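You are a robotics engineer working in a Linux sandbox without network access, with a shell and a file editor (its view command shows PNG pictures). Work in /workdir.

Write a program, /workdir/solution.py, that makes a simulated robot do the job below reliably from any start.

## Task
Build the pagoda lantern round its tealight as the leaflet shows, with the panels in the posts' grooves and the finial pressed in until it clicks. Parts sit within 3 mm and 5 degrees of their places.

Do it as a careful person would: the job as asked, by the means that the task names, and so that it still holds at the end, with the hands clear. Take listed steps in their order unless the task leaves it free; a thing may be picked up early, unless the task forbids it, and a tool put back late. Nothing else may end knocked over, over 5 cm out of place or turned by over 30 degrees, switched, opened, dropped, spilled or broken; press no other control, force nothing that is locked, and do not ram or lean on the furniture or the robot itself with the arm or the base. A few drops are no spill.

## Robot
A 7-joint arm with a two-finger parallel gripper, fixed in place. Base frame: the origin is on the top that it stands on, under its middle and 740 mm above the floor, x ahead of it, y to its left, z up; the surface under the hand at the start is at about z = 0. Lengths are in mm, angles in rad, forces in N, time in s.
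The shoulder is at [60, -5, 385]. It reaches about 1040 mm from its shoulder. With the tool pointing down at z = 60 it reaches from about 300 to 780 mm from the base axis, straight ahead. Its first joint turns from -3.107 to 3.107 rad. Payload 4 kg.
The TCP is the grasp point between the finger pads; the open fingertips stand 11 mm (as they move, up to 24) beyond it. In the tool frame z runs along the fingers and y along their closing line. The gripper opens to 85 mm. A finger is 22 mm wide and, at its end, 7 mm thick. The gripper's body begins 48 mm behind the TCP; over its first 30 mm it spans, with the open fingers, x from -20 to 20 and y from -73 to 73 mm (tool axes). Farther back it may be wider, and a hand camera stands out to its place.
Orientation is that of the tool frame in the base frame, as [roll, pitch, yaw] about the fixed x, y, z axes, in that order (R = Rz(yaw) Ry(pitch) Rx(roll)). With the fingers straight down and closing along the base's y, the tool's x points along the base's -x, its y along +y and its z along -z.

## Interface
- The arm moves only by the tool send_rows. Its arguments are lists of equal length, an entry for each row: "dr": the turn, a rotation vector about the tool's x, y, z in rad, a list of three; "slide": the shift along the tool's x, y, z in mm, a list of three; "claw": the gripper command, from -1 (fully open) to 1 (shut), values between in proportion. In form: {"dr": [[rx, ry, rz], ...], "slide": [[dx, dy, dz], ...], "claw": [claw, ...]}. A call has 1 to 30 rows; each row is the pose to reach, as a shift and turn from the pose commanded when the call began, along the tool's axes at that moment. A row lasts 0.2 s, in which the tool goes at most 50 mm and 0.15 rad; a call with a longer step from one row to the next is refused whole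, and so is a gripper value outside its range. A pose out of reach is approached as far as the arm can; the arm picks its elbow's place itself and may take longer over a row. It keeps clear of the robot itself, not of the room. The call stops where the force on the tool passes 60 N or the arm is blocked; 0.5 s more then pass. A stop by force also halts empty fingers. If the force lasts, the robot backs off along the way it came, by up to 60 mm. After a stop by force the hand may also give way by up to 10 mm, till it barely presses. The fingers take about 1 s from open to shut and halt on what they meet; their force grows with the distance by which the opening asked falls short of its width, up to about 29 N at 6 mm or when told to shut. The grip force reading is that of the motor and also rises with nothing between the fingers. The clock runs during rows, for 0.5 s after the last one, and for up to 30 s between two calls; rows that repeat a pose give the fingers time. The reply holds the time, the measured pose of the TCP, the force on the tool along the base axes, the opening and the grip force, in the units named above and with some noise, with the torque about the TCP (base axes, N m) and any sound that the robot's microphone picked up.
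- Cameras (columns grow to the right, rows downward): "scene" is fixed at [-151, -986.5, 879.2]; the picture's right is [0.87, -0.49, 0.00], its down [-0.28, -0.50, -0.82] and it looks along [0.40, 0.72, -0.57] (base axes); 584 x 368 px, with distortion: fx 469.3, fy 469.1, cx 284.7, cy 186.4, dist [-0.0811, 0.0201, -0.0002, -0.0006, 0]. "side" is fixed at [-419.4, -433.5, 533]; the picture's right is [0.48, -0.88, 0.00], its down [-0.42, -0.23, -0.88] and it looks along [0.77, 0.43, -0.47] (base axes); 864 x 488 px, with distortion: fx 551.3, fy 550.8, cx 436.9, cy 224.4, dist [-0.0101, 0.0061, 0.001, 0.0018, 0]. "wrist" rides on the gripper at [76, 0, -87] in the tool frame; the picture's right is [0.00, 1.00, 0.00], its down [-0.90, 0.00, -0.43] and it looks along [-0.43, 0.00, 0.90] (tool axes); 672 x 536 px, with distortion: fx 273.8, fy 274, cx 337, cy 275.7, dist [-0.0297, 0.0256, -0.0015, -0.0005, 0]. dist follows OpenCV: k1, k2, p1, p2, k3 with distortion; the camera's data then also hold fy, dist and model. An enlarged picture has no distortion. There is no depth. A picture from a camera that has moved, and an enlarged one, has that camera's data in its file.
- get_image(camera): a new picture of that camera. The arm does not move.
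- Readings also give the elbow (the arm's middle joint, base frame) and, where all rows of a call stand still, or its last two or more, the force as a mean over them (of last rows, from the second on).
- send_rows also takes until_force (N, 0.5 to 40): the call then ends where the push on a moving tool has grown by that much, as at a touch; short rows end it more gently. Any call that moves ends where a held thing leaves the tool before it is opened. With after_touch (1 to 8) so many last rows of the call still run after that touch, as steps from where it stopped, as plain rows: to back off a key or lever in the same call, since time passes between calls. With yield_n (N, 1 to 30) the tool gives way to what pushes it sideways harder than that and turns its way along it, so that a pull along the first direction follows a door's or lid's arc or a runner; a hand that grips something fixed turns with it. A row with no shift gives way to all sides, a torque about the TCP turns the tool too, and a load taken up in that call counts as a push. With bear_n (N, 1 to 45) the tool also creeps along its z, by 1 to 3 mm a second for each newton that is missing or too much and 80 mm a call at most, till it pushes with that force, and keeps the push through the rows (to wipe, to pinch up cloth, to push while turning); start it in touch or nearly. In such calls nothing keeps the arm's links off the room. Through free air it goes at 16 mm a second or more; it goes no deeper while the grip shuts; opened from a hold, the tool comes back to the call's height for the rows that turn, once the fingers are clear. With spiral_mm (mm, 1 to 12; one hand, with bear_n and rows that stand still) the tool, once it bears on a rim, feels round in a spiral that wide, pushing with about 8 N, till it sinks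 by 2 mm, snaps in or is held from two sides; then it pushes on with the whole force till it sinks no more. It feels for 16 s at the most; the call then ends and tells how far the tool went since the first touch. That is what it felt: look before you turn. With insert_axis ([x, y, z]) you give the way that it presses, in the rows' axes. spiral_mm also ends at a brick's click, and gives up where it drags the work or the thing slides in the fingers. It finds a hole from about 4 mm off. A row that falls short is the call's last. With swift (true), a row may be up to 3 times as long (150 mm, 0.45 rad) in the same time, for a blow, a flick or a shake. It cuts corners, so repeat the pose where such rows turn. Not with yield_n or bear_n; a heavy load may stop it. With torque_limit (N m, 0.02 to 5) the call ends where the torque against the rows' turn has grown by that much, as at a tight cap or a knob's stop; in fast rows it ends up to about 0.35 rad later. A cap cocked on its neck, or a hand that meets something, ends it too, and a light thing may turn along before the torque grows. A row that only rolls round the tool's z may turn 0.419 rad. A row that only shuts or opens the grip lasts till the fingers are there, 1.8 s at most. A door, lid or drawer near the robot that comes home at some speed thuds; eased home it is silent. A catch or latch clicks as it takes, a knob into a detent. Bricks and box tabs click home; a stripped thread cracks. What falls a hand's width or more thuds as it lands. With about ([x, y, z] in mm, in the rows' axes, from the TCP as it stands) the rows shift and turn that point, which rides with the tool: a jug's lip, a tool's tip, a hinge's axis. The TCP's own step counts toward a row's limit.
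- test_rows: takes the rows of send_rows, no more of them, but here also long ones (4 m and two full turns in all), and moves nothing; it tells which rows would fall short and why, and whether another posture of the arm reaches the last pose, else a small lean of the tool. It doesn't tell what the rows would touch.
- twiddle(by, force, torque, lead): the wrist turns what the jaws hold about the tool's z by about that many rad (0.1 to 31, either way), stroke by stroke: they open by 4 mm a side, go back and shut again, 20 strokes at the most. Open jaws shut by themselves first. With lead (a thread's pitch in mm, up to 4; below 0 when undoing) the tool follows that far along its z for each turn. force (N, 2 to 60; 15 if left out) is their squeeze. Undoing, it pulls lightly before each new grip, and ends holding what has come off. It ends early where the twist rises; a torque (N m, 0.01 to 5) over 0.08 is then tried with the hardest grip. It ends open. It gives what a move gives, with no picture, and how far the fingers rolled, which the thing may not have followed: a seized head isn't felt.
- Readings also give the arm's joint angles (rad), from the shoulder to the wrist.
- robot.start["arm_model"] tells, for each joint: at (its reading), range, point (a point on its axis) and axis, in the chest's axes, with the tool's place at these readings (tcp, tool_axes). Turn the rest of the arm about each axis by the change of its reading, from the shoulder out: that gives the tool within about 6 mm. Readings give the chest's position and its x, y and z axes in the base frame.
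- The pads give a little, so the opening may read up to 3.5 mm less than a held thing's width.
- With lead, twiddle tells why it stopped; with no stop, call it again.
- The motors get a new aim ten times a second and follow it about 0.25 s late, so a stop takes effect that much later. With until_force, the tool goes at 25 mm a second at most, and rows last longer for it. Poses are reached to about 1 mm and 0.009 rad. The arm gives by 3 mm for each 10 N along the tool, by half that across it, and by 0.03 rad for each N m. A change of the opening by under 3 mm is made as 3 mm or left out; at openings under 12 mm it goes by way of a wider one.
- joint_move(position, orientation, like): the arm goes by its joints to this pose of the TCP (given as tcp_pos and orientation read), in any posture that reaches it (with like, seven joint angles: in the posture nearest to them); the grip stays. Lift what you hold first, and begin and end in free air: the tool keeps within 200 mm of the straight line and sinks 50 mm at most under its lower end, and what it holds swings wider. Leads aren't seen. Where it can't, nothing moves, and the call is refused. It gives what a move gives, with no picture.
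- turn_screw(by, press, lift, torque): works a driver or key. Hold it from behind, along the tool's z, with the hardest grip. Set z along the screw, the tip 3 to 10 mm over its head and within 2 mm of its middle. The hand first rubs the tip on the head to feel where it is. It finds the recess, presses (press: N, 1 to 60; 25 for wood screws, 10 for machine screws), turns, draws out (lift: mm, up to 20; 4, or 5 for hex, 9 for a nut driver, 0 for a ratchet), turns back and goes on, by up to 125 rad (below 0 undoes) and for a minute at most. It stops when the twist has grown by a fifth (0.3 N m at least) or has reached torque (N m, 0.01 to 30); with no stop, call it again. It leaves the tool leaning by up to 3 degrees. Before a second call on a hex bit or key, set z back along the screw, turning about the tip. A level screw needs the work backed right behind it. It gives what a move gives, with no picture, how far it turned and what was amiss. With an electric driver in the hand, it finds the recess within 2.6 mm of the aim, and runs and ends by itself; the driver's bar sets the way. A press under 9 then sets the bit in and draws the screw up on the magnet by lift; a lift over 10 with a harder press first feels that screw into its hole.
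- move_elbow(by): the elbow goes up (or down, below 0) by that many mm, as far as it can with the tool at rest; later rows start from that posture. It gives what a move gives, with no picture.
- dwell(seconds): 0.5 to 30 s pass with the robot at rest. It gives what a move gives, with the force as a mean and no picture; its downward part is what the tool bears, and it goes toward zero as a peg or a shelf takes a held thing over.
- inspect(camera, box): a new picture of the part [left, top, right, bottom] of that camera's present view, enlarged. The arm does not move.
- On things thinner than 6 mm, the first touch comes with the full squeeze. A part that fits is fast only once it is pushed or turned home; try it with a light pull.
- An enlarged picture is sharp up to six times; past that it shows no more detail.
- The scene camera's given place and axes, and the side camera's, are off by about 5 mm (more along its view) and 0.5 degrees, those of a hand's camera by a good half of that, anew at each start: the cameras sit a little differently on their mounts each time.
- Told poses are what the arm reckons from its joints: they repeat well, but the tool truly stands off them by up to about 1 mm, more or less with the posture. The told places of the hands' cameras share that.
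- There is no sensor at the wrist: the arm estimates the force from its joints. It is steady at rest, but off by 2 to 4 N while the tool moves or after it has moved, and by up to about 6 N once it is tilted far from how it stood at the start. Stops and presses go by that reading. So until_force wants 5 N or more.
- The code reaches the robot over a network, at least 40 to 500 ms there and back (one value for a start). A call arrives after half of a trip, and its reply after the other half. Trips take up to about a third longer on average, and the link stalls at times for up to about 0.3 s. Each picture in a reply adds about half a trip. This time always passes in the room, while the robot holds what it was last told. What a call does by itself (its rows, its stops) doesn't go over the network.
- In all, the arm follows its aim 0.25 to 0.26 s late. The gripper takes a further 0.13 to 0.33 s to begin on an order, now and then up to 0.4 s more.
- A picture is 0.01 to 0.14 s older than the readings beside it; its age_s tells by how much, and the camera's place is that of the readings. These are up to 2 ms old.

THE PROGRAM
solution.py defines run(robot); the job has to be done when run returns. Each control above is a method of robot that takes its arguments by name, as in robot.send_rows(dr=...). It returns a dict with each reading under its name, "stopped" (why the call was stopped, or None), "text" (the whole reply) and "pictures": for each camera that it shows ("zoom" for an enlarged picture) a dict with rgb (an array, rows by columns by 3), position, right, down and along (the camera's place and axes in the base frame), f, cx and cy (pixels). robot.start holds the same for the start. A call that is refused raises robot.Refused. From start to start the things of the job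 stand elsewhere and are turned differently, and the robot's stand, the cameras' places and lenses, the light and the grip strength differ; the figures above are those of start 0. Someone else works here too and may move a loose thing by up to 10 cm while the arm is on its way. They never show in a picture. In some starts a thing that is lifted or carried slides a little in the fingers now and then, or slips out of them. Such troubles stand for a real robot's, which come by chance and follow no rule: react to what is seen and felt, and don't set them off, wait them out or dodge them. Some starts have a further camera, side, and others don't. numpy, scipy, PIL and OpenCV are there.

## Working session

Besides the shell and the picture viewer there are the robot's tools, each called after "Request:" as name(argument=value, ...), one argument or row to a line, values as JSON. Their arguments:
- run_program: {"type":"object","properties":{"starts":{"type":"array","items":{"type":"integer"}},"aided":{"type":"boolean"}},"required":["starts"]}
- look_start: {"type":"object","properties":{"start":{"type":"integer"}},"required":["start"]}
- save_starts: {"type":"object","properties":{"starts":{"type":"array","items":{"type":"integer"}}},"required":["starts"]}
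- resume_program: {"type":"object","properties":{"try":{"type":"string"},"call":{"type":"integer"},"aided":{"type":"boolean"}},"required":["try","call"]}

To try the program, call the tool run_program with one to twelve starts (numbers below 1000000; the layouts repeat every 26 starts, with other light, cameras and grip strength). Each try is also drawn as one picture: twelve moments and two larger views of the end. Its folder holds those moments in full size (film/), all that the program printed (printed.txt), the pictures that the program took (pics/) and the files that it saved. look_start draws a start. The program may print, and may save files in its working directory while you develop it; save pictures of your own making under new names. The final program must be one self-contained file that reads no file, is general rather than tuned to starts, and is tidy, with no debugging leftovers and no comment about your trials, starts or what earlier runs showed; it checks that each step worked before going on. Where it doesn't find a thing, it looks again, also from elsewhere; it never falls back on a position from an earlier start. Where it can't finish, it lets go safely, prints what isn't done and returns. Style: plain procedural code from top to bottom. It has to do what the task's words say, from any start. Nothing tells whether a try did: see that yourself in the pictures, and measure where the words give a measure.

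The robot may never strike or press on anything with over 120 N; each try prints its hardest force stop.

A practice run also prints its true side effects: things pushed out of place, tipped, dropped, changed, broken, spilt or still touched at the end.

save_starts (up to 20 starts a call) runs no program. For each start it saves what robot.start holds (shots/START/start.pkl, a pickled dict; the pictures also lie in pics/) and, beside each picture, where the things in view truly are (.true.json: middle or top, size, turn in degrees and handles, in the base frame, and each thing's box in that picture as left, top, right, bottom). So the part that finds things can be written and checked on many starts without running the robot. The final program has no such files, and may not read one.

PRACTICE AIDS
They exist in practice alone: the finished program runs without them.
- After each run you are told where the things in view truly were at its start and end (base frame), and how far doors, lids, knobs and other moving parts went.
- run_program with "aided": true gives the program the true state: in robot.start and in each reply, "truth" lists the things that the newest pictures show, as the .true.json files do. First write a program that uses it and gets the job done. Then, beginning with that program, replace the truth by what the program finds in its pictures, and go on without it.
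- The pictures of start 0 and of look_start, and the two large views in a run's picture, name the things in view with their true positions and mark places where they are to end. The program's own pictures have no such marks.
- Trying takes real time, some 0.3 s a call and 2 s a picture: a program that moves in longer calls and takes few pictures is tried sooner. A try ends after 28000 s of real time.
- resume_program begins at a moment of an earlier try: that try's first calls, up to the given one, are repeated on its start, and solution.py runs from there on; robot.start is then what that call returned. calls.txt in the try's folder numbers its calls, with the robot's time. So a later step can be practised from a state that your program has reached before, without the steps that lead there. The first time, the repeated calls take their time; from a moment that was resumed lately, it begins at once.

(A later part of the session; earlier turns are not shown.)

```bash
cd /workdir; cat dev/src/60_find.py
```

```text
# ---------------------------------------------------------------- looking

FINEST = 6.0  # pixels to a millimetre
LOOK_ALIKES = {'post': [pose(yaw=30), pose(yaw=60)], 'tealight': [pose(z=17, roll=180)], 'finial': [pose(z=2 * FINIAL_BALL, roll=180)],
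               'upper storey': [pose(z=25) @ turn @ pose(z=-25) for turn in (pose(roll=90), pose(pitch=90))]}


def snap(points=None):
    """A picture from the hand, enlarged to these points if any are given."""
    if points is not None:
        height, width = S['lens']['rgb'].shape[:2]
        view = dict(S['lens'], hand=S['hand'])
        uv = np.clip(project(view, points), 0, (width, height))
        least = max(0.2, view['f'] / norm(points.mean(axis=0) - eye(view)[:3, 3]) / FINEST)
        half = np.array([width, height]) * np.clip(((np.ptp(uv, axis=0) + 16) / (width, height)).max(), least, 1) / 2
        centre = np.clip((uv.min(axis=0) + uv.max(axis=0)) / 2, half, (width, height) - half)
        if half[0] < 0.45 * width:
            box = np.rint(np.r_[centre - half, centre + half]).astype(int).tolist()
            return picture(S['robot'].inspect(camera='wrist', box=box)['pictures']['zoom'], True)
    return picture(S['robot'].get_image(camera='wrist')['pictures']['wrist'], True)


def outline(name, T, margin=0.0):
    return apply(T, corners(hull(name) + (0, 0, 0, margin, margin, 0))).reshape(-1, 3)


def aimed(point, distance, yaw, lean):
    """The pose of the hand at which its camera looks at the point from that distance."""
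    T = hand_pose((0, 0, 0), yaw, lean)
    camera = T @ S['mount']
    return shifted(T, point - camera[:3, 3] - distance * camera[:3, 2])


def look_down_on(point, distance, spin=0.0):
    """Bring the hand's camera over a point, or as nearly over it as the room allows."""
    bearing = heading(point - SHOULDER)
    views = [(abs(lean + 25) + 0.15 * more + 0.1 * abs(turn), aimed(point, distance + more, bearing + spin + turn, lean))
             for lean in (-25, -15, -35, -5, -45, 5, 15, -55, 25) for more in (0, 60, 120, 190) for turn in (0, 50, -50, 100, -100, 150, -150)]
    return first_clear([T for _, T in sorted(views, key=lambda view: view[0])], 18)


def wide_picture():
    """A picture of all that the hand's camera sees, which also goes into the map."""
    pic = snap()
    S['wide'] = S['wide'][-15:] + [slimmed(pic)]
    map_walls([pic])
    carve([pic])
    return pic


def survey():
    """Wide pictures of the table from high above it, first facing the stand and then facing outward."""
    pics, here = [], polar(S['hand'])
    side, inward = np.copysign(1, here[0]), np.copysign(150, here[5])
    stations = [(50, 340, inward), (-50, 340, inward), (-75, 470, 0), (0, 470, 0), (75, 470, 0),
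                (50, 600, 0), (20, 600, 0), (-20, 600, 0), (-50, 600, 0)]
    for bearing, radius, spin in stations:
        tilts = apply(pose(yaw=spin), -22 * Y)[:2]
        for _ in range(2):
            hands = from_polar(np.array([(side * bearing * share, radius - pull, 380, *tilts, spin) for share in (1, 0.8, 0.6, 0.4)
                                         for pull in (0, -40, -80, 50, 100, 150) if 300 < radius - pull < 620]))
            hands = clear_ones(hands, 25)[:1]
            if not len(hands) or (pics and norm(hands[0, :3, 3] - S['hand'][:3, 3]) < 60) or not travel(hands[0]):
                break
            pics.append(slimmed(wide_picture()))
            log('survey', polar(S['hand']).round())
    return pics


def upright(T):
    """The level frame under that pose, turned like it."""
    axis = T[:3, 1] if abs(T[2, 1]) < 0.7 else np.cross(Z, T[:3, 0])
    return pose(*T[:3, 3], heading(axis) - 90)


def middle(thing):
    points = outline(thing['name'], thing['pose'])
    return (points.min(axis=0) + points.max(axis=0)) / 2


def in_rack(thing):
    standing = tilt(thing['pose']) < 8 and abs(thing['pose'][2, 3] - RACK_FLOOR) < 4
    return thing['name'] in ('post', 'panel') and standing and not thing.get('built')


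def rack_round(thing):
    return upright(thing['pose']), np.array([block(*((27, 27) if thing['name'] == 'post' else (56, 42)), -RACK_FLOOR, RACK_TOP - RACK_FLOOR)])


def in_the_way(thing, skip=()):
    """The other things, as they may hide this one."""
    if S['held'] is not None:
        S['held']['pose'] = S['hand'] @ S['grip']
    others = [(other['pose'], MODELS[other['name']]['solids']) for other in S['things']
              if not any(other is left for left in (thing, *skip)) and norm(other['pose'][:2, 3] - thing['pose'][:2, 3]) < 260]
    return others + ([rack_round(thing)] if in_rack(thing) and thing is not S['held'] else [])


def measure(thing, pic, shift, turn, turns=(0,), skip=()):
    """Fit a thing that rests on something level. Gives its pose and the share of its edges found."""
    name, frame = thing['name'], upright(thing['pose'])
    frame[:2, 3] = middle(thing)[:2]
    calibrated = S['mount'] is not S['told mount']
    rock = 0.6 if in_rack(thing) or tilt(thing['pose']) > 3 or not calibrated else 0.15
    spread = (shift, shift, 0.5 if calibrated else 6, rock, rock, turn if MODELS[name]['turns'] or tilt(thing['pose']) > 20 else 0.01)
    fits = [fit([pic], name, frame @ pose(yaw=a) @ inv(frame) @ thing['pose'], frame @ pose(yaw=a), spread, in_the_way(thing, skip))
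            for a in turns]
    return max(fits, key=lambda found: found[1])[:2]


def well_seen(thing):
    """Whether the hand's camera, where it is, has a steep and free view of the thing."""
    view, points = dict(S['lens'], hand=S['hand'], gap=S['gap']), outline(thing['name'], thing['pose'], 10)
    ray = eye(view)[:3, 3] - middle(thing)
    return norm(ray) < 480 and ray[2] > 0.85 * norm(ray) and in_sight(view, points).all()


def examine(name, T):
    """Check a guess in an enlarged picture. Gives the thing, or None if it is something else."""
    thing = dict(name=name, pose=T)
    if not well_seen(thing):
        if not look_down_on(middle(thing), 330):
            return None
        wide_picture()
    pic = snap(outline(name, T, 14))
    turns = {'post': (0, 30, 60), 'holder': (0, 22, 45, 67), 'finial': (0, 180)}.get(name, (0,))
    more = {'finial': range(0, 360, 30), 'panel': (0, 20, -20), 'tealight': (0,)}.get(name, (0, 22, 45, 67))
    for shift, turns in ((4, turns), (7, more)):
        thing['pose'] = measure(dict(thing, pose=T), pic, shift, 9, turns)[0]
        thing['pose'], thing['share'] = measure(thing, pic, 1.2, 2.5)
        if thing['share'] > 0.6 or name == 'holder':
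            break
    log('examine', name, desc(T)[[0, 1, 5]], '->', desc(thing['pose']), thing['share'])
    return thing if thing['share'] > (0.55 if name == 'holder' else 0.6) else None


def find(name, count, pics, near=None, radius=0.0):
    """Look for that many more parts of a kind, going by these wide pictures. Gives how many are still missing."""
    for _, T in guesses(pics, name, count + 4, near, radius):
        thing = examine(name, T) if count else None
        if thing and all(norm(middle(thing) - middle(other)) > (90 if other.get('built') else 14) for other in S['things']):
            S['things'].append(thing)
            S['racks'] += [rack_round(thing)] * in_rack(thing)
            count -= 1
    return count


def look_from(point, distance, spin, lean, earlier):
    """Aim the hand's camera at a point with about that spin and lean, but not as from the earlier poses."""
    bearing = heading(point - SHOULDER)
    options = [(abs(more) + 0.3 * abs(turn) + 0.3 * farther, aimed(point, distance + farther, bearing + spin + turn, lean + more))
               for farther in (0, 40, 90, 150) for more in (0, 12, -12, 24, 36) for turn in (0, 30, -30, 60, -60)]
    return first_clear([T for _, T in sorted(options, key=lambda option: option[0])
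                        if all(norm(untwist(inv(T) @ other)[3:]) > 0.35 for other in earlier)], 18)


def calibrate(plinth):
    """Find where the hand's camera truly sits, from pictures of the plinth taken from several sides."""
    top, views = raised(plinth['pose'], PLINTH_TOP), []
    for spin, lean in ((0, -25), (110, -25), (110, 10), (0, 15), (-110, 10), (-110, -25)):
        if look_from(top[:3, 3], 190, spin, lean, [view[0] for view in views]):
            pic = snap(outline('plinth', plinth['pose'], 10))
            T = fit([pic], 'plinth', plinth['pose'], top, (5, 5, 4, 0.5, 0.5, 1.5), in_the_way(plinth))[0]
            T, share, information = fit([pic], 'plinth', T, T @ pose(z=PLINTH_TOP), (20, 20, 20, 5, 5, 5), in_the_way(plinth), False)
            log('calibration view', desc(T), share)
            if share < 0.4:
                return False
            noise = 0.2 * inv(information) + np.diag(np.r_[[0.2] * 3, np.radians([0.04] * 3)] ** 2)
            views.append((pic['hand'], inv(eye(pic)) @ T @ pose(z=PLINTH_TOP), np.linalg.cholesky(inv(noise)).T))
    if len(views) < 3:
        return False
    top = upright(top)
    top[2, 3] = PLINTH_TOP
    spread = np.r_[3, 3, 5, np.radians([0.4] * 3), 50, 50, 0.6, np.radians([0.15, 0.15, 20])]

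    def misfit(x):
        mount, there = S['told mount'] @ twist(x[:6]), top @ twist(x[6:])
        return np.concatenate([root @ untwist(inv(hand @ mount @ seen) @ there) for hand, seen, root in views] + [x / spread])

    x = optimize.least_squares(misfit, np.zeros(12), x_scale=spread, loss='soft_l1', f_scale=2).x
    S['mount'], plinth['pose'] = S['told mount'] @ twist(x[:6]), top @ twist(x[6:]) @ pose(z=-PLINTH_TOP)
    log('mount', x[:3], np.degrees(x[3:6]), 'plinth', desc(plinth['pose']), 'misfit', np.abs(misfit(x)).max())
    return True


def loose(name):
    return [thing for thing in S['things'] if thing['name'] == name and not thing.get('built') and thing is not S['held']]


def built(name):
    return [thing for thing in S['things'] if thing['name'] == name and thing.get('built')]


def forget(things):
    S['things'] = [thing for thing in S['things'] if not any(thing is other for other in things)]


def crooked_guesses(point):
    """The poses in which a panel may stand in one of the empty slots near a point."""
    slots = [T for T, boxes in S['racks'] if boxes[0, 3] > PANEL_WIDTH / 2 and norm(T[:2, 3] - point[:2]) < 260
             and all(norm((T - panel['pose'])[:2, 3]) > 25 for panel in loose('panel'))]
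    return [T @ pose(z=56, pitch=a) @ pose(z=-PANEL_HEIGHT / 2) for T in slots[:4] for a in (0, 18, -18, 42, -42, 66, -66, 90)]


def find_fallen(name, pics, point):
    """The best match for a part in any pose round a point, in pictures from several sides."""
    centre, best, best_share = pose(*outline(name, np.eye(4)).mean(axis=0)), pose(*point), 0.0
    tries = [(T @ other, (2.5, 2.5, 2.5, 5, 5, 8)) for T in fallen_guesses(pics, name, point, 260, 4.0)
             for other in [pose()] + LOOK_ALIKES.get(name, [])]
    tries += [(T, (9, 1, 7, 1.5, 6, 1)) for T in crooked_guesses(point) if name == 'panel']
    for T, first_spread in tries:
        others = in_the_way(dict(name=name, pose=T))
        for spread in (first_spread, (1, 1, 1, 2, 2, 3)):
            T, share, _ = fit(pics, name, T, T @ centre, spread, others)
        log('fallen', name, desc(T), share)
        if share > best_share and outline(name, T)[:, 2].min() > -5:
            best, best_share = T, share
    best = end_for_end(name, best) if name in LENGTH and tilt(best) > 90 else best
    thing = dict(name=name, pose=best @ pose(yaw=0 if MODELS[name]['turns'] else heading(best[2, :2])), share=best_share)
    log('FOUND', name, desc(best), tilt(best), best_share, middle(thing), 'true', true_of(thing))
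    return thing


def find_round(name, count, point, second_look=False):
    """Look for that many parts round a point, standing or fallen; a doubtful match gets a second look
    from close by. Gives how many are still missing."""
    pics, known = [], len(S['things'])
    for spin, lean in ((0, 5), (115, 5), (0, -35), (-115, 5)):
        if look_from(point * (1, 1, 0), 290, spin, lean, [pic['hand'] for pic in pics]):
            pics.append(wide_picture())
    if len(pics) < 2:
        return count
    keep_scene(name, pics, point)  # dev
    count = find(name, count, pics, point, 260)
    for thing in S['things'][known:]:
        share = fit(pics, name, thing['pose'], thing['pose'], (1, 1, 1, 0.5, 0.5, 1), in_the_way(thing), False)[1]
        log('confirm', name, desc(thing['pose']), share)
        if max(share, thing['share']) < 0.8 if in_rack(thing) else share < 0.62:
            forget([thing])
            count += 1
    while count:
        thing = find_fallen(name, pics, point)
        if thing['share'] < (0.66 if second_look else 0.76):
            break
        S['things'].append(thing)
        count -= 1
    carve(pics)
    return find_round(name, count, middle(thing), True) if count and thing['share'] > 0.55 and not second_look else count


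def find_again(name, near):
    """Look for the parts of a kind whose places are not known, first round that point. False if none is at hand."""
    missing = KIT[name] - len(built(name)) - len(loose(name))
    set_gap(85)
    if near is not None:
        missing = find_round(name, missing, near)
    if missing:
        pics = survey()
        missing = find(name, missing, pics)
        for T in fallen_guesses(pics, name, SHOULDER, 850, 7.0)[:3] if missing else ():
            missing = missing and find_round(name, missing, middle(dict(name=name, pose=T)), True)
    return bool(loose(name))
```

```bash
cd /workdir; cat dev/src/70_handle.py
```

```text
# ---------------------------------------------------------------- taking parts
# A pinch: the point on the part between the pads, how far toward the part's foot the fingertips
# may go from there, the part's width, the openings asked before and for the grip, the turn of the
# closing line from the part's y, and how far short of its seat the part is let go. The tealight
# is a thin cup that the full squeeze would dent.

Pinch = namedtuple('Pinch', 'point room width opening grip turn short', defaults=(0, 0, 0))
PINCH = {'tealight': Pinch(13 * Z, 5.5, 38, 48, 34.5), 'post': Pinch(103 * Z, 30, 16, 26),
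         'panel': Pinch(86 * Z, 30, 3, 13), 'large roof': Pinch(49 * Z, 7.5, 54, 64),
         'upper storey': Pinch(38 * Z, 20, 42, 52), 'small roof': Pinch(40 * Z, 7, 24, 34),
         'finial': Pinch(FINIAL_BALL * Z, 10, 21.6, 44, short=3)}
SKEW_PINCH = {'upper storey': Pinch(38 * Z, 20, 58, 68), 'finial': PINCH['finial']}
FALLEN_PINCH = {'post': [Pinch(z * Z, 30, 16, 26) for z in (110, 86, 70)],
                'panel': [Pinch(z * Z, 30, PANEL_WIDTH, 85, turn=90, short=129 - z) for z in (84, 66)]}
LEANS = (0, *(s * lean for lean in (8, *range(16, 71, 6)) for s in (1, -1)))
PAD_POINTS = np.array([(0, inward) for inward in np.arange(11, 4, -0.5)] + [(s * across, 4.5) for across in range(1, 9) for s in (1, -1)])
Way = namedtuple('Way', 'cost thing pose pinch pick goal')


def backed(hands, distance):
    return hands @ pose(z=-distance)


def overreach(hand, down, room):
    """By how much the fingertips pass the room in that direction, for each of the pad points."""
    x, _, z = down @ hand[:3, :3]
    return np.maximum(11 * abs(x) - PAD_POINTS[:, 0] * x + PAD_POINTS[:, 1] * z - room, 0)


def grasps(name, T, pinch, skews=(0,)):
    """The poses of the hand at which it could pinch a part at T, the part's poses in the hand, and
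    how unhandy each is. A part that is pinched at a skew is taken to turn square to the pads."""
    point = apply(T, pinch.point)
    height = point[2] - RACK_TOP * (outline(name, T)[:, 2].min() > RACK_TOP - 6)
    axes = np.array([(T @ variant @ pose(yaw=pinch.turn))[:3, 1] for variant in variants(name)])
    axes = axes[np.abs(axes[:, 2]) < np.clip(np.abs(axes[:, 2]).min() + 0.2, 0.45 * (MODELS[name]['turns'] > 0), 0.72)]
    hands, grips, costs = [], [], []
    for skew, axis, lean in product(skews, axes, LEANS):
        roll = -np.degrees(np.arcsin(axis[2]))
        hand = pose(*point, heading(axis) + 90 + skew, 0, 180 + roll) @ pose(pitch=-lean)
        table = overreach(hand, -Z, height - min(1.5, height - 2) - abs(axis[2]) * (pinch.width / 2 + 10))
        foot = overreach(hand, -T[:3, 2], pinch.room)
        best = np.argmin(10 * table + foot)
        across, inward = PAD_POINTS[best]
        hands.append(raised(hand, max(table[best], foot[best] * (tilt(T) < 30))) @ pose(-across, 0, inward - fingertip(pinch.width)))
        grips.append(inv(hands[-1]) @ pose(*point, skew) @ pose(*-point) @ T)
        costs.append(0.3 * abs(lean) + 0.5 * abs(skew) + 0.5 * abs(roll))
    return np.array(hands).reshape(-1, 4, 4), np.array(grips).reshape(-1, 4, 4), np.array(costs)


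def trouble(hands, thing, pinch, rise):
    """How awkward it is to work on the thing at each of these poses and to leave; infinite where it can't be done."""
    cost = np.full(len(hands), np.inf)
    stages = [hands, backed(hands, 25), backed(hands, 50), pose(z=rise) @ hands]
    reach = np.min([slack(stage) for stage in stages], axis=0)
    good, balls = (reach > 0) & (hands[:, 2, 2] < 0), hand_balls(pinch.opening)
    if good.any():
        tips = np.vstack([balls[:FINGER_BALLS], hand_balls(pinch.width)[:FINGER_BALLS]])
        fingers = np.min([clearance(stage[good], tips, (thing,)) for stage in stages], axis=0)
        body = np.min([clearance(stage[good], balls[FINGER_BALLS:], (thing,)) for stage in stages], axis=0)
        spin = np.degrees(np.abs(posture(hands[good])[0][:, 6]))
        cost[good] = np.where((fingers > 0.3) & (body > 2), 0.4 * np.maximum(30 - reach[good], 0) + 0.02 * spin
                              + np.maximum(16 - body, 0) + np.maximum(6 - fingers, 0), np.inf)
    return cost


def place_trouble(goals, grips, thing, pinch, rise):
    """The same for putting the thing down, by grip and goal. A view along a long part shows it poorly."""
    hands = (pose(z=pinch.short) @ np.array(goals)[None] @ inv(grips)[:, None])
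    cost, level = np.full(hands.shape[:2], np.inf), np.abs(hands[..., 2, 1]) < 0.2
    hands = hands[level]
    if len(hands):
        slant = np.degrees(np.arccos(np.clip(-hands[:, 2, 2], -1, 1)))
        end_on = (thing['name'] in ('post', 'panel')) & (hands[:, 2, 0] > 0.5)
        cost[level] = trouble(hands, thing, pinch, rise) + 0.3 * slant + 0.3 * np.maximum(slant - 60, 0) + 12 * end_on
    return cost


def holds_on(thing, skewed=False):
    """The ways to take a thing where it is: its pose, a pinch, and the hand's poses, grips and costs."""
    name, poses = thing['name'], [thing['pose']]
    pinches = [(PINCH[name], (0,))]
    if name in LENGTH and tilt(thing['pose']) > 45:
        poses.append(end_for_end(name, thing['pose']))
    if tilt(thing['pose']) > 15:
        pinches += [(pinch, (0,)) for pinch in FALLEN_PINCH.get(name, ())]
    if skewed and name in SKEW_PINCH:
        pinches.append((SKEW_PINCH[name], (11, -11, 22, -22, 33, -33, 45, -45)))
    holds = []
    for T, (pinch, skews) in product(poses, pinches):
        picks, grips, cost = grasps(name, T, pinch, skews)
        if len(picks):
            cost += trouble(picks, thing, pinch, 30 if in_rack(thing) else 8) + 8 * (pinch is not PINCH[name])
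            for failed in thing.get('failed', ()):
                cost += 25 * (norm((picks[:, :3, :3] - failed[:3, :3]).reshape(-1, 9)) < 0.45)
            good = cost < np.inf
            holds += [(T, pinch, picks[good], grips[good], cost[good])] * bool(good.any())
    return holds


def accessible(hand, balls, thing):
    """Whether a route leads to that pose from high over the table."""
    high = from_polar(np.array([(np.clip(polar(hand)[0], -50, 50), 420, 400, 0, 0, 0)]))[0]
    return route(high, hand, balls, (thing,)) is not None


def plan(thing, holds, goals, rise):
    """The best way to bring a thing to one of the goals, or None. An awkward one is checked for a route."""
    ways = []
    for T, pinch, picks, grips, cost in holds:
        cost = cost[:, None] + place_trouble(goals, grips, thing, pinch, rise)
        for pick, goal in zip(*np.unravel_index(np.argsort(cost, axis=None)[:8], cost.shape)):
            over = raised(goals[goal], rise) @ inv(grips[pick])
            balls = np.vstack([hand_balls(pinch.width), part_balls(thing['name'], grips[pick])])
            if cost[pick, goal] < 30 or (cost[pick, goal] < np.inf and accessible(over, balls, thing)):
                ways.append(Way(cost[pick, goal], thing, T, pinch, picks[pick], goal))
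                log('plan', thing['name'], 'cost', cost[pick, goal], 'pick', polar(picks[pick]).round(), 'place', polar(over).round())
                break
    return min(ways, key=lambda way: way.cost, default=None)


def squared(name, pinch, grip):
    """The pose in the hand that a part has taken as the pads shut on it, unless it has jammed askew."""
    point = apply(grip, pinch.point)
    axis = max(((grip @ variant @ pose(yaw=pinch.turn))[:3, 1] for variant in variants(name)), key=lambda a: a[1])
    jammed = name == 'upper storey' and S['gap'] > PINCH[name].width + 2
    return pose(point[0], 0, point[2]) @ twist(np.r_[0, 0, 0, turn_between(axis, Y) * (not jammed)]) @ pose(*-point) @ grip


def pinching(name, pinch):
    return max(PINCH[name].width - 4, 1.2) < S['gap'] < pinch.width + 2 and S['reply']['grasp_force'] > 2.5


def holding():
    """Whether the part is still between the fingers. One that is not is let out of the reckoning."""
    thing = S['held']
    if thing is not None and not pinching(thing['name'], S['pinch']):
        log('LOST', thing['name'], desc(S['hand']), 'true', true_of(thing))
        thing['pose'], S['held'] = S['hand'] @ S['grip'], None
    return S['held'] is not None


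def lift():
    """Draw the held part up till it is clear of what it stood in, or as far as the stand allows."""
    thing, start = S['held'], S['aim']
    up = (start @ S['grip'])[:3, 2] if 3 < tilt(start @ S['grip']) < 40 else Z
    rises = np.r_[4:25:4, 30:120:8]
    hands, balls = np.array([shifted(start, rise * up) for rise in rises]), load_balls()[0]
    under = (stand_distance(apply(start, balls[:, :3]) + rises[:, None, None] * up) - balls[:, 3]).min(axis=1) < 5
    free = (clearance(hands, part_balls(thing['name'], S['grip']), (thing,)) > 7) & (rises >= 16)
    follow(hands[:min(free.argmax() + 1 if free.any() else 7, max(under.argmax(), 1) if under.any() else len(hands))])


def take(way):
    """Pinch a thing and lift it. Gives 'held', 'moved' if it is not where it was, 'lost' if it slips out, or 'failed'."""
    _, thing, T, pinch, pick, _ = way
    name, offset, thing['pose'] = thing['name'], inv(T) @ pick, T
    top = outline(name, T)[:, 2].max()
    lowest = apply(pick, [(x, 0, fingertip(pinch.opening)) for x in (-11, 11)])[:, 2].min()
    back = min((top + 10 - lowest) / -pick[2, 2], 50)
    thing.setdefault('failed', []).append(pick)
    set_gap(pinch.opening)
    mind_wrist()
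    if not travel(backed(pick, back)):
        log('NO ROUTE to pick', polar(S['hand']).round())
        return 'failed'
    T, share = measure(thing, snap(outline(name, T, 8)), 2, 3)
    log('take', name, desc(T), 'moved', untwist(inv(thing['pose']) @ T)[:3], share, 'true', true_of(thing))
    if share < 0.45:
        return 'moved'
    thing['pose'] = T
    pick = T @ offset
    go(backed(pick, back))
    stopped = follow(np.concatenate([line(S['aim'], backed(pick, 5), 5), line(backed(pick, 5), pick, 1.7)]), until_force=8)
    if norm(S['hand'][:3, 3] - pick[:3, 3]) < (2 if stopped else 4):
        set_gap(pinch.grip)
        log('gap', S['gap'], S['reply']['grasp_force'], untwist(inv(pick) @ S['hand'])[:3])
        if pinching(name, pinch):
            S.update(held=thing, pinch=pinch, grip=squared(name, pinch, inv(S['hand']) @ T))
            thing['failed'] = []
            lift()
            return 'held' if holding() else 'lost'
    log('TAKE FAILED', stopped, untwist(inv(pick) @ S['hand'])[:3])
    set_gap(pinch.opening)
    go(backed(pick, back), 10)
    return 'failed'


# ---------------------------------------------------------------- putting parts in place

DITHER = [(0, 0), (0, 0), (0, 0), (1, 0), (-1, 0), (0, 0.8), (0, -0.8), (2, 0), (-2, 0), (3, 0), (-3, 0), (0, 1.6), (0, -1.6)]
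OUTCOME = {True: 'placed', False: 'failed', None: 'lost'}


def see_held(pic, felt=False):
    """Measure how the held part sits in the fingers, in which it may have slid down. If the height of its
    foot was felt, only a much better match overrules that. Gives the share of it seen and whether it has slid."""
    thing = S['held']
    name, expected = thing['name'], S['hand'] @ S['grip']
    pads, foot = (pose(*apply(expected, point), heading(S['hand'][:3, 1]) - 90) for point in (S['pinch'].point, 0 * Z))
    squeezed = S['hand'] @ np.diag([1, min(S['gap'] / PINCH[name].width, 1), 1, 1]) @ S['grip']
    tries = [(slide, pads, (0.5, 0.3, 2, 0.3, 0.8, 0.4), -0.02 * (slide < 0)) for slide in (0, -5, -10, -15)]
    tries += [(0, pads, (3, 0.5, 6, 0.5, 7, 1), -0.1)]
    tries += [(0, foot, (2, 0.3, 0.5, 0.3, 2, 0.4), 0.2), (0, foot, (3, 0.5, 0.6, 0.5, 7, 1), 0.1)] * felt
    fits = [fit([pic], name, raised(squeezed, slide), raised(frame, slide), spread, in_the_way(thing)) for slide, frame, spread, _ in tries]
    best = np.argmax([found[1] + favour for found, (*_, favour) in zip(fits, tries)])
    T, share, frame = fits[best][0] @ inv(squeezed) @ expected, fits[best][1], tries[best][1]
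    d = untwist(inv(frame) @ T @ inv(expected) @ frame)
    log('held', name, d[:3], np.degrees(d[3:]), share, np.array([found[1] for found in fits]))
    if share > 0.45:
        S['grip'], thing['pose'] = inv(S['hand']) @ T, T
    return share, bool(share > 0.45 and frame is pads and abs(d[2]) > 2)


def move_lantern(base, T):
    """Take it that this part of the lantern stands at T, and the rest of the lantern with it."""
    change = T @ inv(base['pose'])
    for thing in S['things']:
        if thing.get('built'):
            thing['pose'] = change @ thing['pose']


def see_base(pic, base):
    """Measure the part of the lantern that takes the next one. False if it is not where it was."""
    T, share = measure(base, pic, 1.5, 1.0)
    log('base', base['name'], desc(T), untwist(inv(base['pose']) @ T)[:3], share)
    if share > 0.45:
        move_lantern(base, T)
    return share > 0.45


def find_lantern():
    """Look for the lantern from above, as it may have been moved."""
    top = (built('large roof') or built('plinth'))[0]
    standing = [thing for thing in S['things'] if thing.get('built')]
    for spin in (0, 80, -80):
        if look_down_on(middle(top), 330, spin):
            pic = snap()
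            everything, S['things'] = S['things'], [thing for thing in S['things'] if not thing.get('built')]
            poses = [T for _, T in guesses([pic], top['name'], 3, middle(top), 160, top['pose'][2, 3])]
            S['things'] = everything
            for T in [top['pose']] + poses:
                T = min((T @ variant for variant in variants(top['name'])), key=lambda V: norm(untwist(inv(top['pose']) @ V)[3:]))
                T, share = measure(dict(name=top['name'], pose=T), snap(outline(top['name'], T, 14)), 4, 6, (0,), standing)
                log('lantern', desc(T), share)
                if share > 0.55:
                    move_lantern(top, T)
                    return True
    return False


def see_posts(pic):
    for post in built('post'):
        T, share, _ = fit([pic], 'post', post['pose'], post['pose'] @ pose(z=16), (0.3, 0.3, 0.15, 0.5, 0.5, 1.5), in_the_way(post))
        log('  post top', apply(inv(built('plinth')[0]['pose']) @ T, POST_LENGTH * Z), share)
        if share > 0.6:
            post['pose'] = T


def entry_pose(name, seat):
    """Where a part must be as it enters. The posts' heads lead the panels and the large roof."""
    if name not in ('panel', 'large roof'):
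        return seat
    heads = np.array([apply(inv(seat) @ post['pose'], POST_LENGTH * Z)[:2] for post in built('post')])
    if name == 'panel':
        heads = heads[np.abs(heads[:, 1]) < 20]
    due = np.sign(heads) * SOCKET_AT * (1, name != 'panel')
    yaw = (due[:, 0] * heads[:, 1] - due[:, 1] * heads[:, 0]).sum() / (due ** 2).sum()
    return seat @ pose(*heads.mean(axis=0), 0, np.degrees(yaw))


def lower(entry, seat, depth):
    """Line the held part up over its place and lower it till it touches. Gives the height of its
    foot over the seat."""
    out = inv(S['grip'])
    above = max((S['aim'] @ S['grip'])[2, 3] - entry[2, 3] - depth, 12)
    go(raised(entry, depth + above) @ out, 15)
    follow([raised(entry, depth + height) @ out for height in np.r_[above - 4:10:-4, 9, 7, 5.5, 4.5]], until_force=7)
    e = untwist(inv(entry) @ S['hand'] @ S['grip'])  # dev
    log('  lined up', e[:2], np.degrees(e[3:]))
    heights = np.r_[np.arange(depth + 3.5, depth - 3, -0.8), np.arange(depth - 3, 3, -4.8), np.arange(min(3, depth - 3), -4, -1)]
    way = untwist(inv(entry) @ seat)
    hands = np.array([raised(entry @ twist(way * np.clip(1 - h / depth, 0, 1)), h) @ out for h in heights if h > S['pinch'].short - 7])
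    for force in (6, 12):
        stopped = follow(hands[min((hands[:, 2, 3] > S['aim'][2, 3]).sum(), len(hands) - 1):], until_force=force)
        e = untwist(inv(seat) @ S['hand'] @ S['grip'])
        log('  lowered', e[:3], np.degrees(e[3:]), bool(stopped), S['reply']['wrist_force'])
        if not (stopped and 2 < e[2] < depth - 3 and holding()):
            break
    return e[2]


def let_go():
    """Open the fingers and draw them back till they are clear of the part."""
    thing, opening = S['held'], S['pinch'].opening
    thing['pose'], S['held'] = S['hand'] @ S['grip'], None
    points = apply(S['grip'], box_edges(hull(thing['name']), 5))
    between = points[np.abs(points[:, 0]) < 16, 2]
    set_gap(opening)
    go(backed(S['aim'], max(36, fingertip(0) + 4 - between.min(initial=0))), 6)


def seated(thing, seat, least):
    """Look whether a part sits in its place: True, False, or None if less than that share of it is seen there."""
    name = thing['name']
    for again in (False, True):
        if again and not look_down_on(apply(seat, PINCH[name].point), 220):
            break
        pic, frame = snap(outline(name, seat, 8)), seat @ pose(*PINCH[name].point / 2)
        T, share, _ = fit([pic], name, seat, frame, (0.8, 0.8, 1, 0.8, 0.8, 1), in_the_way(thing))
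        if share < 0.85:
            other = fit([pic], name, seat, frame, (3, 3, 5, 6, 6, 4), in_the_way(thing))
            T, share = other[:2] if other[1] > share + 0.15 else (T, share)
        off = inv(seat) @ T
        log('placed', name, desc(off), share, 'true', true_of(dict(thing, pose=T)))
        if share > least:
            thing['pose'] = T
            return bool(norm(off[:2, 3]) < 2.8 and off[2, 3] < (7 if name == 'finial' else 2.8)
                        and tilt(off) < {'post': 4.5, 'finial': 12}.get(name, 2.5))
    return None


def put(base, local, depth, view):
    """Put the held part on its base at that pose in the base's frame; it goes in by depth. Where its
    height in the fingers is in doubt, its foot is first set on the rim to feel that; a roof's is seen well.
    Gives 'placed', 'lost' or 'failed'."""
    thing = S['held']
    name, doubt, felt = thing['name'], False, False
    for dither in DITHER:
        over = raised(base['pose'] @ local, depth + view[2]) @ inv(S['grip'])
        away, outward = np.cross(over[:3, 1], Z), base['pose'][:3, :2] @ local[:2, 3] / SOCKET_AT
        aside = view[0] * away + view[1] * outward
        there = any(travel(shifted(over, part * aside)) for part in (1, 0.5, 0) if holding())
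        if not holding():
            return 'lost'
        if not there:
            log('NO ROUTE to place', polar(S['hand']).round())
            return 'failed'
        thing['pose'] = S['hand'] @ S['grip']
        pic = snap(np.vstack([outline(name, thing['pose'], 3), outline(base['name'], base['pose'], 3)]))
        share, slid = see_held(pic, felt)
        felt = felt and not slid
        doubt = (doubt or slid or share < 0.45) and not ('roof' in name and share > 0.65)
        base_hidden = S['pinch'].width == PANEL_WIDTH
        if not base_hidden and not see_base(pic, base):
            before = base['pose']
            if not find_lantern():
                return 'failed' if holding() else 'lost'
            if norm(before[:3, 3] - base['pose'][:3, 3]) > 3 or not travel(over):
                continue
        if name in ('panel', 'large roof'):
            see_posts(pic)
        feeling = doubt and not felt
        seat, on_rim = base['pose'] @ local, 5 * feeling * over[:3, 1]
        entry = shifted(entry_pose(name, seat), dither[0] * away + dither[1] * over[:3, 1])
        S['clicked'] = False
        height = lower(shifted(entry, on_rim), shifted(seat, on_rim), depth)
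        if not holding():
            return OUTCOME[seated(thing, seat, 0.68)]
        if not feeling and height < (depth - 2.5 if felt else max(depth - 10, 2.5 + S['pinch'].short)):
            let_go()
            return OUTCOME[seated(thing, seat, 0.5)]
        log('MISSED', name, height, 'feeling' * feeling)
        doubt, felt = True, bool(feeling or height > depth - 2.5)
        if felt:
            S['grip'] = inv(S['hand']) @ raised(S['hand'] @ S['grip'], depth - height)
        go(raised(S['aim'], view[2] + (0 if felt else depth - height)), 3)
    return 'failed'


def press_home(finial):
    """Press the finial's tip down with a shut fingertip till it clicks."""
    set_gap(0)
    for _ in range(3):
        if S['clicked']:
            break
        tip = apply(finial['pose'], 48 * Z)
        bearing = heading(tip - SHOULDER)
        hands = [hand_pose(tip, bearing + spin, lean) @ pose(0, 3.5, -fingertip(0))
                 for lean in (0, 8, -8, 16, -16) for spin in (0, 45, -45, 90, -90, 135, -135)]
        if not first_clear([raised(T, 22) for T in hands], 8):
            return False
        over = inv(finial['pose']) @ raised(S['aim'], -22)
        T, share, _ = fit([snap(outline('finial', finial['pose'], 12))], 'finial', finial['pose'], finial['pose'],
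                          (0.8, 0.8, 1, 1.5, 1.5, 0.01), in_the_way(finial))
        log('finial', desc(T), share)
        touch = shifted(finial['pose'] @ over, (apply(T, 48 * Z) - tip) * (share > 0.5))
        go(raised(touch, 6), 5)
        go(raised(touch, -8), 1, until_force=6)
        log('touch', S['hand'][:3, 3] - touch[:3, 3], S['reply']['wrist_force'])
        start = S['aim']
        for depth in np.arange(3, 18, 2.0):
            if S['reply']['wrist_force'][2] > (25 if S['clicked'] else 48) or go(raised(start, -depth), 1):
                break
            log('press', depth, S['hand'][:3, 3] - touch[:3, 3], S['reply']['wrist_force'], S['clicked'])
        go(raised(touch, 22), 4)
    return S['clicked']
```

```bash
cd /workdir; cat dev/src/80_run.py; cat dev/src/10_base.py
```

```text
# ---------------------------------------------------------------- the job
# A step: the part, what it goes on, its poses there, how deep it goes in, and how far back, outward
# and up from its way in it is held so that the hand's camera sees both clearly.

POSTS = [pose(yaw=90 * k) @ pose(SOCKET_AT, SOCKET_AT, SOCKET_FLOOR) for k in range(4)]
PANELS = [pose(yaw=90 * k) @ pose(0, SOCKET_AT, PLINTH_TOP) for k in range(4)]
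POST_TOP = SOCKET_FLOOR + POST_LENGTH
STEPS = ([('tealight', 'plinth', [pose(z=RECESS_FLOOR)], PLINTH_TOP - RECESS_FLOOR, (0, 0, 22))]
         + [('post', 'plinth', POSTS, PLINTH_TOP - SOCKET_FLOOR, (20, 0, 16))] * 4
         + [('panel', 'plinth', PANELS, POST_TOP - PLINTH_TOP, (15, 36, 30))] * 4
         + [('large roof', 'plinth', [pose(z=POST_TOP - 7)], 7, (70, 0, 25)),
            ('upper storey', 'large roof', [pose(z=45)], 9, (10, 0, 22)),
            ('small roof', 'upper storey', [pose(z=43)], 7, (55, 0, 20)),
            ('finial', 'small roof', [pose(z=35)], 10, (0, 0, 16))])


def begin(robot):
    S.clear()
    S.update(robot=robot, claw=-1.0, held=None, clicked=False, things=[], racks=[], wide=[], margin=MARGIN,
             filled=np.ones(MAP_CELLS, bool), table=np.zeros(MAP_CELLS[:2], bool), model=robot.start['arm_model'])
    S['filled'][box_distance(grid_points(CELL, 80), np.eye(4), STAND) < 50] = False
    note(dict(robot.start, **{'joint angles': S['model']['at']}))
    shots = robot.start['pictures']
    S['mount'] = S['told mount'] = inv(S['hand']) @ camera_pose(shots['wrist'])
    S['lens'] = picture(shots['wrist'], True)
    S['fixed'] = [picture(shots[name], False) for name in shots if name != 'wrist']
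    for pic in S['fixed']:
        pic['wood'] = wood_colour(pic)
    map_walls(S['fixed'])
    carve(S['fixed'])
    draw_in()
    S['wood'] = wood_colour(snap())


def find_kit():
    """Find the plinth, set the hand's camera right by it, and find the parts. False if there is no plinth."""
    pics = survey()
    find('plinth', 1, pics)
    for _ in range(4):
        plinth = loose('plinth')
        if plinth and calibrate(plinth[0]):
            plinth[0]['built'] = True
            break
        forget(plinth)
        find_again('plinth', plinth[0]['pose'][:3, 3] if plinth else None)
    else:
        return False
    for name, count in KIT.items():
        if name != 'plinth':
            find(name, count, pics)
    carve(chain(S['fixed'], map(slimmed, S['wide'])))
    make_room(built('plinth')[0])
    return True


def look_round(thing):
    """Map what stands near a thing, the wooden holder included."""
    if look_down_on(middle(thing), 300):
        pic = wide_picture()
        if not loose('holder'):
            find('holder', 1, [pic], middle(thing), 150)


def free_spots(thing):
    """Points on bare table with room for a thing, the nearest first."""
    size = norm(np.ptp(outline(thing['name'], np.eye(4)), axis=0)[:2 if 'roof' in thing['name'] else 3]) / 2
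    ground = grid_points(40).reshape(-1, 3)
    ground = ground[(np.abs(norm(ground - SHOULDER * (1, 1, 0)) - 440) < 140) & (ground[:, 0] > 100)]
    rings = [ground + (r * np.cos(a), r * np.sin(a), 18) for r in (0, size / 2 + 15, size + 30) for a in np.arange(8) * np.pi / 4]
    ground = ground[room_at(np.array(rings), np.zeros(len(ground)), (thing,)).min(axis=0) > 12]
    return ground[np.argsort(norm(ground - middle(thing)))]


def rests_at(spot, rests):
    """The poses in which a part lies on that spot in one of these ways."""
    return [pose(*spot, yaw) @ rest for rest in rests for yaw in range(0, 360, 30)]


def alike(name, poses):
    """Those poses and the ones that look the same."""
    poses = poses + [end_for_end(name, T) for T in poses if name in LENGTH]
    return [T @ variant for T in poses for variant in variants(name)]


def set_down(T):
    """Put the held part on the table at that pose. False if it has not come to rest there."""
    thing, out = S['held'], inv(S['grip'])
    if travel(raised(T, 30) @ out) and holding():
        see_held(snap(outline(thing['name'], S['hand'] @ S['grip'], 8)))
        out = inv(S['grip'])
        follow([raised(T, h) @ out for h in np.r_[25:5:-5, 5:-8:-1]], until_force=6)
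        height = (S['hand'] @ S['grip'])[2, 3] - T[2, 3]
        log('set down', height)
        if holding() and height < 10:
            let_go()
            thing['pose'] = T
            return True
        go(raised(S['aim'], 25), 5)
    return False


def shift(thing, goals, rise):
    """Move a thing that can't be brought to its goal as it lies to a spot from which it can.
    Gives 'shifted', 'stuck' if there is no way, or what went wrong."""
    name, holds, way = thing['name'], holds_on(thing, True), None
    forget([thing])
    for spot, rest in product(free_spots(thing)[:60:4] if holds else (), LIES[name]):
        there = [dict(name=name, pose=T) for T in rests_at(spot, [rest])]
        onward = sorted(filter(None, (plan(other, holds_on(other), goals, rise) for other in there)), key=lambda way: way.cost)
        onward = alike(name, [way.thing['pose'] for way in onward if way.cost < onward[0].cost + 25][:8])
        way = plan(thing, holds, onward, 30) if onward else None
        if way:
            break
    S['things'].append(thing)
    outcome = take(way) if way else 'stuck'
    if outcome == 'held':
        outcome = 'shifted' if set_down(onward[way.goal]) else 'lost'
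    return outcome


def put_back(thing):
    """Set the held part down on a free spot, as it rests best or else as it is held."""
    held = S['hand'] @ S['grip']
    points = outline(thing['name'], held)
    as_held = shifted(held, -np.r_[points.mean(axis=0)[:2], points[:, 2].min()])
    for rests, spot in product((LIES[thing['name']], [as_held]), free_spots(thing)[:40:4]):
        poses = alike(thing['name'], rests_at(spot, rests))
        cost = place_trouble(poses, S['grip'][None], thing, S['pinch'], 30)[0]
        if not holding() or (cost.min() < np.inf and set_down(poses[cost.argmin()])):
            break


def build(name, base_name, places, depth, view):
    """Take one part of a kind, a fallen one first, and put it in one of the places that are still empty."""
    base = built(base_name)[0]
    places = [local for local in places if all(norm((base['pose'] @ local - other['pose'])[:3, 3]) > 15 for other in built(name))]
    options = [local @ variant for local in places for variant in variants(name)]
    thing, looked, outcomes, rise = None, False, [], depth + view[2]
    while len(outcomes) < 8 and outcomes.count('stuck') < 2 and (loose(name) or find_again(name, None)):
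        if name in ('tealight', 'finial') and not looked:
            looked = True
            look_round(loose(name)[0])
        goals = [base['pose'] @ option for option in options]
        parts = [part for part in loose(name) if part is thing] or loose(name)
        ways = filter(None, (plan(part, holds_on(part), goals, rise) for part in parts))
        way = min(ways, key=lambda way: way.cost + 100 * in_rack(way.thing), default=None)
        if not way and not looked:
            looked = True
            look_round(parts[0])
            look_round(base)
            continue
        thing = way.thing if way else parts[0]
        outcome = take(way) if way else shift(thing, goals, rise)
        if outcome == 'held':
            outcome = put(base, options[way.goal], depth, view)
        if outcome == 'placed':
            thing['built'], S['margin'] = True, MARGIN
            return True
        S['margin'] = SLIM_MARGIN
        if holding():
            put_back(thing)
            if holding():
                return False
            find_lantern()
            outcome = 'lost'
        outcomes.append(outcome)
        if outcome in ('lost', 'moved', 'stuck'):
            forget([thing] if outcome == 'lost' else loose(name))
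            find_again(name, middle(thing))
    return False


def site_trouble(T):
    """How awkward the worst of the lantern's lower parts is to place with the plinth at T."""
    worst = 0
    for name, _, places, depth, view in STEPS[1], STEPS[5], STEPS[9]:
        _, grips, cost = grasps(name, np.eye(4), PINCH[name])
        cost = cost[:, None] + place_trouble([T @ local for local in places], grips, dict(name=name), PINCH[name], depth + view[2])
        worst = max(worst, cost.min(axis=0).max())
    return worst


def fingertip_poses(point, leans):
    """Poses of the shut hand that have its lowest corner level with the point and its tips round it."""
    bearing = heading(point - SHOULDER)
    return np.array([hand_pose(point + 11 * np.sin(np.radians(abs(lean))) * Z, bearing + spin, lean) @ pose(z=-fingertip(0))
                     for lean in leans for spin in (0, 30, -30, 60, -60, 90, -90, 120, -120, 150, -150)])


def make_room(plinth):
    """Where the robot's stand leaves no room to build, slide the plinth a little, by a fingertip in its recess."""
    everything, S['things'] = S['things'], [thing for thing in S['things'] if thing is not plinth]
    rim = apply(plinth['pose'], [(x, y, 20) for x in (-68, 0, 68) for y in (-68, 0, 68)])
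    now, best = site_trouble(plinth['pose']), None
    for distance in (40, 80, 120):
        moves = [pose(yaw=a)[:3, 0] * distance for a in range(0, 360, 20)] if now > 45 and not best else ()
        moves = [d for d in moves if room_at(np.vstack([rim + d / 2, rim + d]), np.zeros(18)).min() > 12]
        best = min(filter(lambda p: p[0] < min(now - 20, 80), ((site_trouble(shifted(plinth['pose'], d)), d) for d in moves)),
                   key=lambda p: p[0], default=best)
    S['things'] = everything
    log('site', now, best)
    if best:
        d = best[1] * (1 + 10 / norm(best[1]))
        hands = fingertip_poses(apply(plinth['pose'], (RECESS_FLOOR + 1.5) * Z), (0, 12, -12, 22, -22, 30, -30))
        cost = sum(trouble(pose(*end) @ hands, plinth, Pinch(Z, 0, 0, 0), 30) for end in (0 * d, d))
        set_gap(0)
        if cost.min() < np.inf and travel(raised(hands[cost.argmin()], 25)):
            go(hands[cost.argmin()], 4, until_force=7)
            log('in recess', S['hand'][:3, 3] - hands[cost.argmin()][:3, 3], S['reply']['wrist_force'])
            go(shifted(S['aim'], d), 4, until_force=28)
            log('slid', S['hand'][:3, 3] - hands[cost.argmin()][:3, 3], S['reply']['wrist_force'])
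            go(raised(S['aim'], 30), 6)
            plinth['pose'] = shifted(plinth['pose'], best[1])
        set_gap(85)
        find_lantern()


def withdraw():
    """Lower whatever is still held till it rests and let it go; then take the hand up and away."""
    if holding():
        foot = outline(S['held']['name'], S['hand'] @ S['grip'])[:, 2].min()
        go(raised(S['aim'], -foot - 3), 4, until_force=6)
        let_go()
    bearing = polar(S['hand'])[0]
    first_clear(from_polar(np.array([(bearing * share, 400, 440, 0, 0, 0) for share in (1, 0.5, 0)])))


def finish(steps):
    """Carry out the steps in their order. Gives what is left undone."""
    for done, step in enumerate(steps):
        checkpoint(len([t for t in S['things'] if t.get('built')]))  # dev
        if not build(*step):
            return 'not in place: ' + ', '.join(left[0] for left in steps[done:])
    checkpoint(len([t for t in S['things'] if t.get('built')]))  # dev
    return None if press_home(built('finial')[0]) else 'the finial was not heard to click'


def run(robot):
    robot = Counted(robot)  # dev
    begin(robot)
    try:
        undone = finish(STEPS) if find_kit() else 'the plinth was not found, so nothing is built'
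    except (robot.Refused, ArithmeticError, LookupError, ValueError) as error:
        undone = f'the lantern is unfinished, as the work broke off with {error!r}'
    withdraw()
    report()  # dev
    print('Not done: ' + undone if undone else 'The lantern is built and the finial clicked.')
"""Build the pagoda lantern: tealight, posts, panels, large roof, upper storey, small roof, finial.

Lengths are in mm and angles in degrees unless a name says otherwise. A pose is a 4 x 4 matrix in
the base frame. A part's own frame has its origin in the middle of its foot and z upward.
"""
from collections import namedtuple
from itertools import chain, product

import cv2
import numpy as np
from scipy import ndimage, optimize
from scipy.spatial.transform import Rotation

S = {}


# ---------------------------------------------------------------- poses

def pose(x=0.0, y=0.0, z=0.0, yaw=0.0, pitch=0.0, roll=0.0):
    T = np.eye(4)
    T[:3, :3] = Rotation.from_euler('xyz', [roll, pitch, yaw], degrees=True).as_matrix()
    T[:3, 3] = x, y, z
    return T


def twist(d):
    """The pose of a shift d[:3] and a rotation vector d[3:] in rad."""
    T = np.eye(4)
    T[:3, :3] = Rotation.from_rotvec(d[3:]).as_matrix()
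    T[:3, 3] = d[:3]
    return T


def untwist(T):
    return np.r_[T[:3, 3], Rotation.from_matrix(T[:3, :3]).as_rotvec()]


def inv(T):
    return np.linalg.inv(T)


def apply(T, points):
    return np.asarray(points, float) @ T[:3, :3].T + T[:3, 3]


def shifted(T, d):
    T = T.copy()
    T[:3, 3] += d
    return T


def raised(T, dz):
    return shifted(T, (0, 0, dz))


def heading(v):
    return float(np.degrees(np.arctan2(v[1], v[0])))


def wrap(angle, period=360.0):
    return (angle + period / 2) % period - period / 2


def norm(v):
    return np.linalg.norm(v, axis=-1)


def tilt(T):
    return float(np.degrees(np.arccos(np.clip(T[2, 2], -1, 1))))


def turn_between(a, b):
    """The rotation vector that takes one unit vector to another."""
    axis = np.cross(a, b)
    return axis / (norm(axis) + 1e-12) * np.arctan2(norm(axis), a @ b)


def hand_pose(point, yaw, lean):
    """Fingers down, the camera's side toward yaw; a positive lean lowers the camera's side."""
    return pose(*point, yaw, lean, 180)
```

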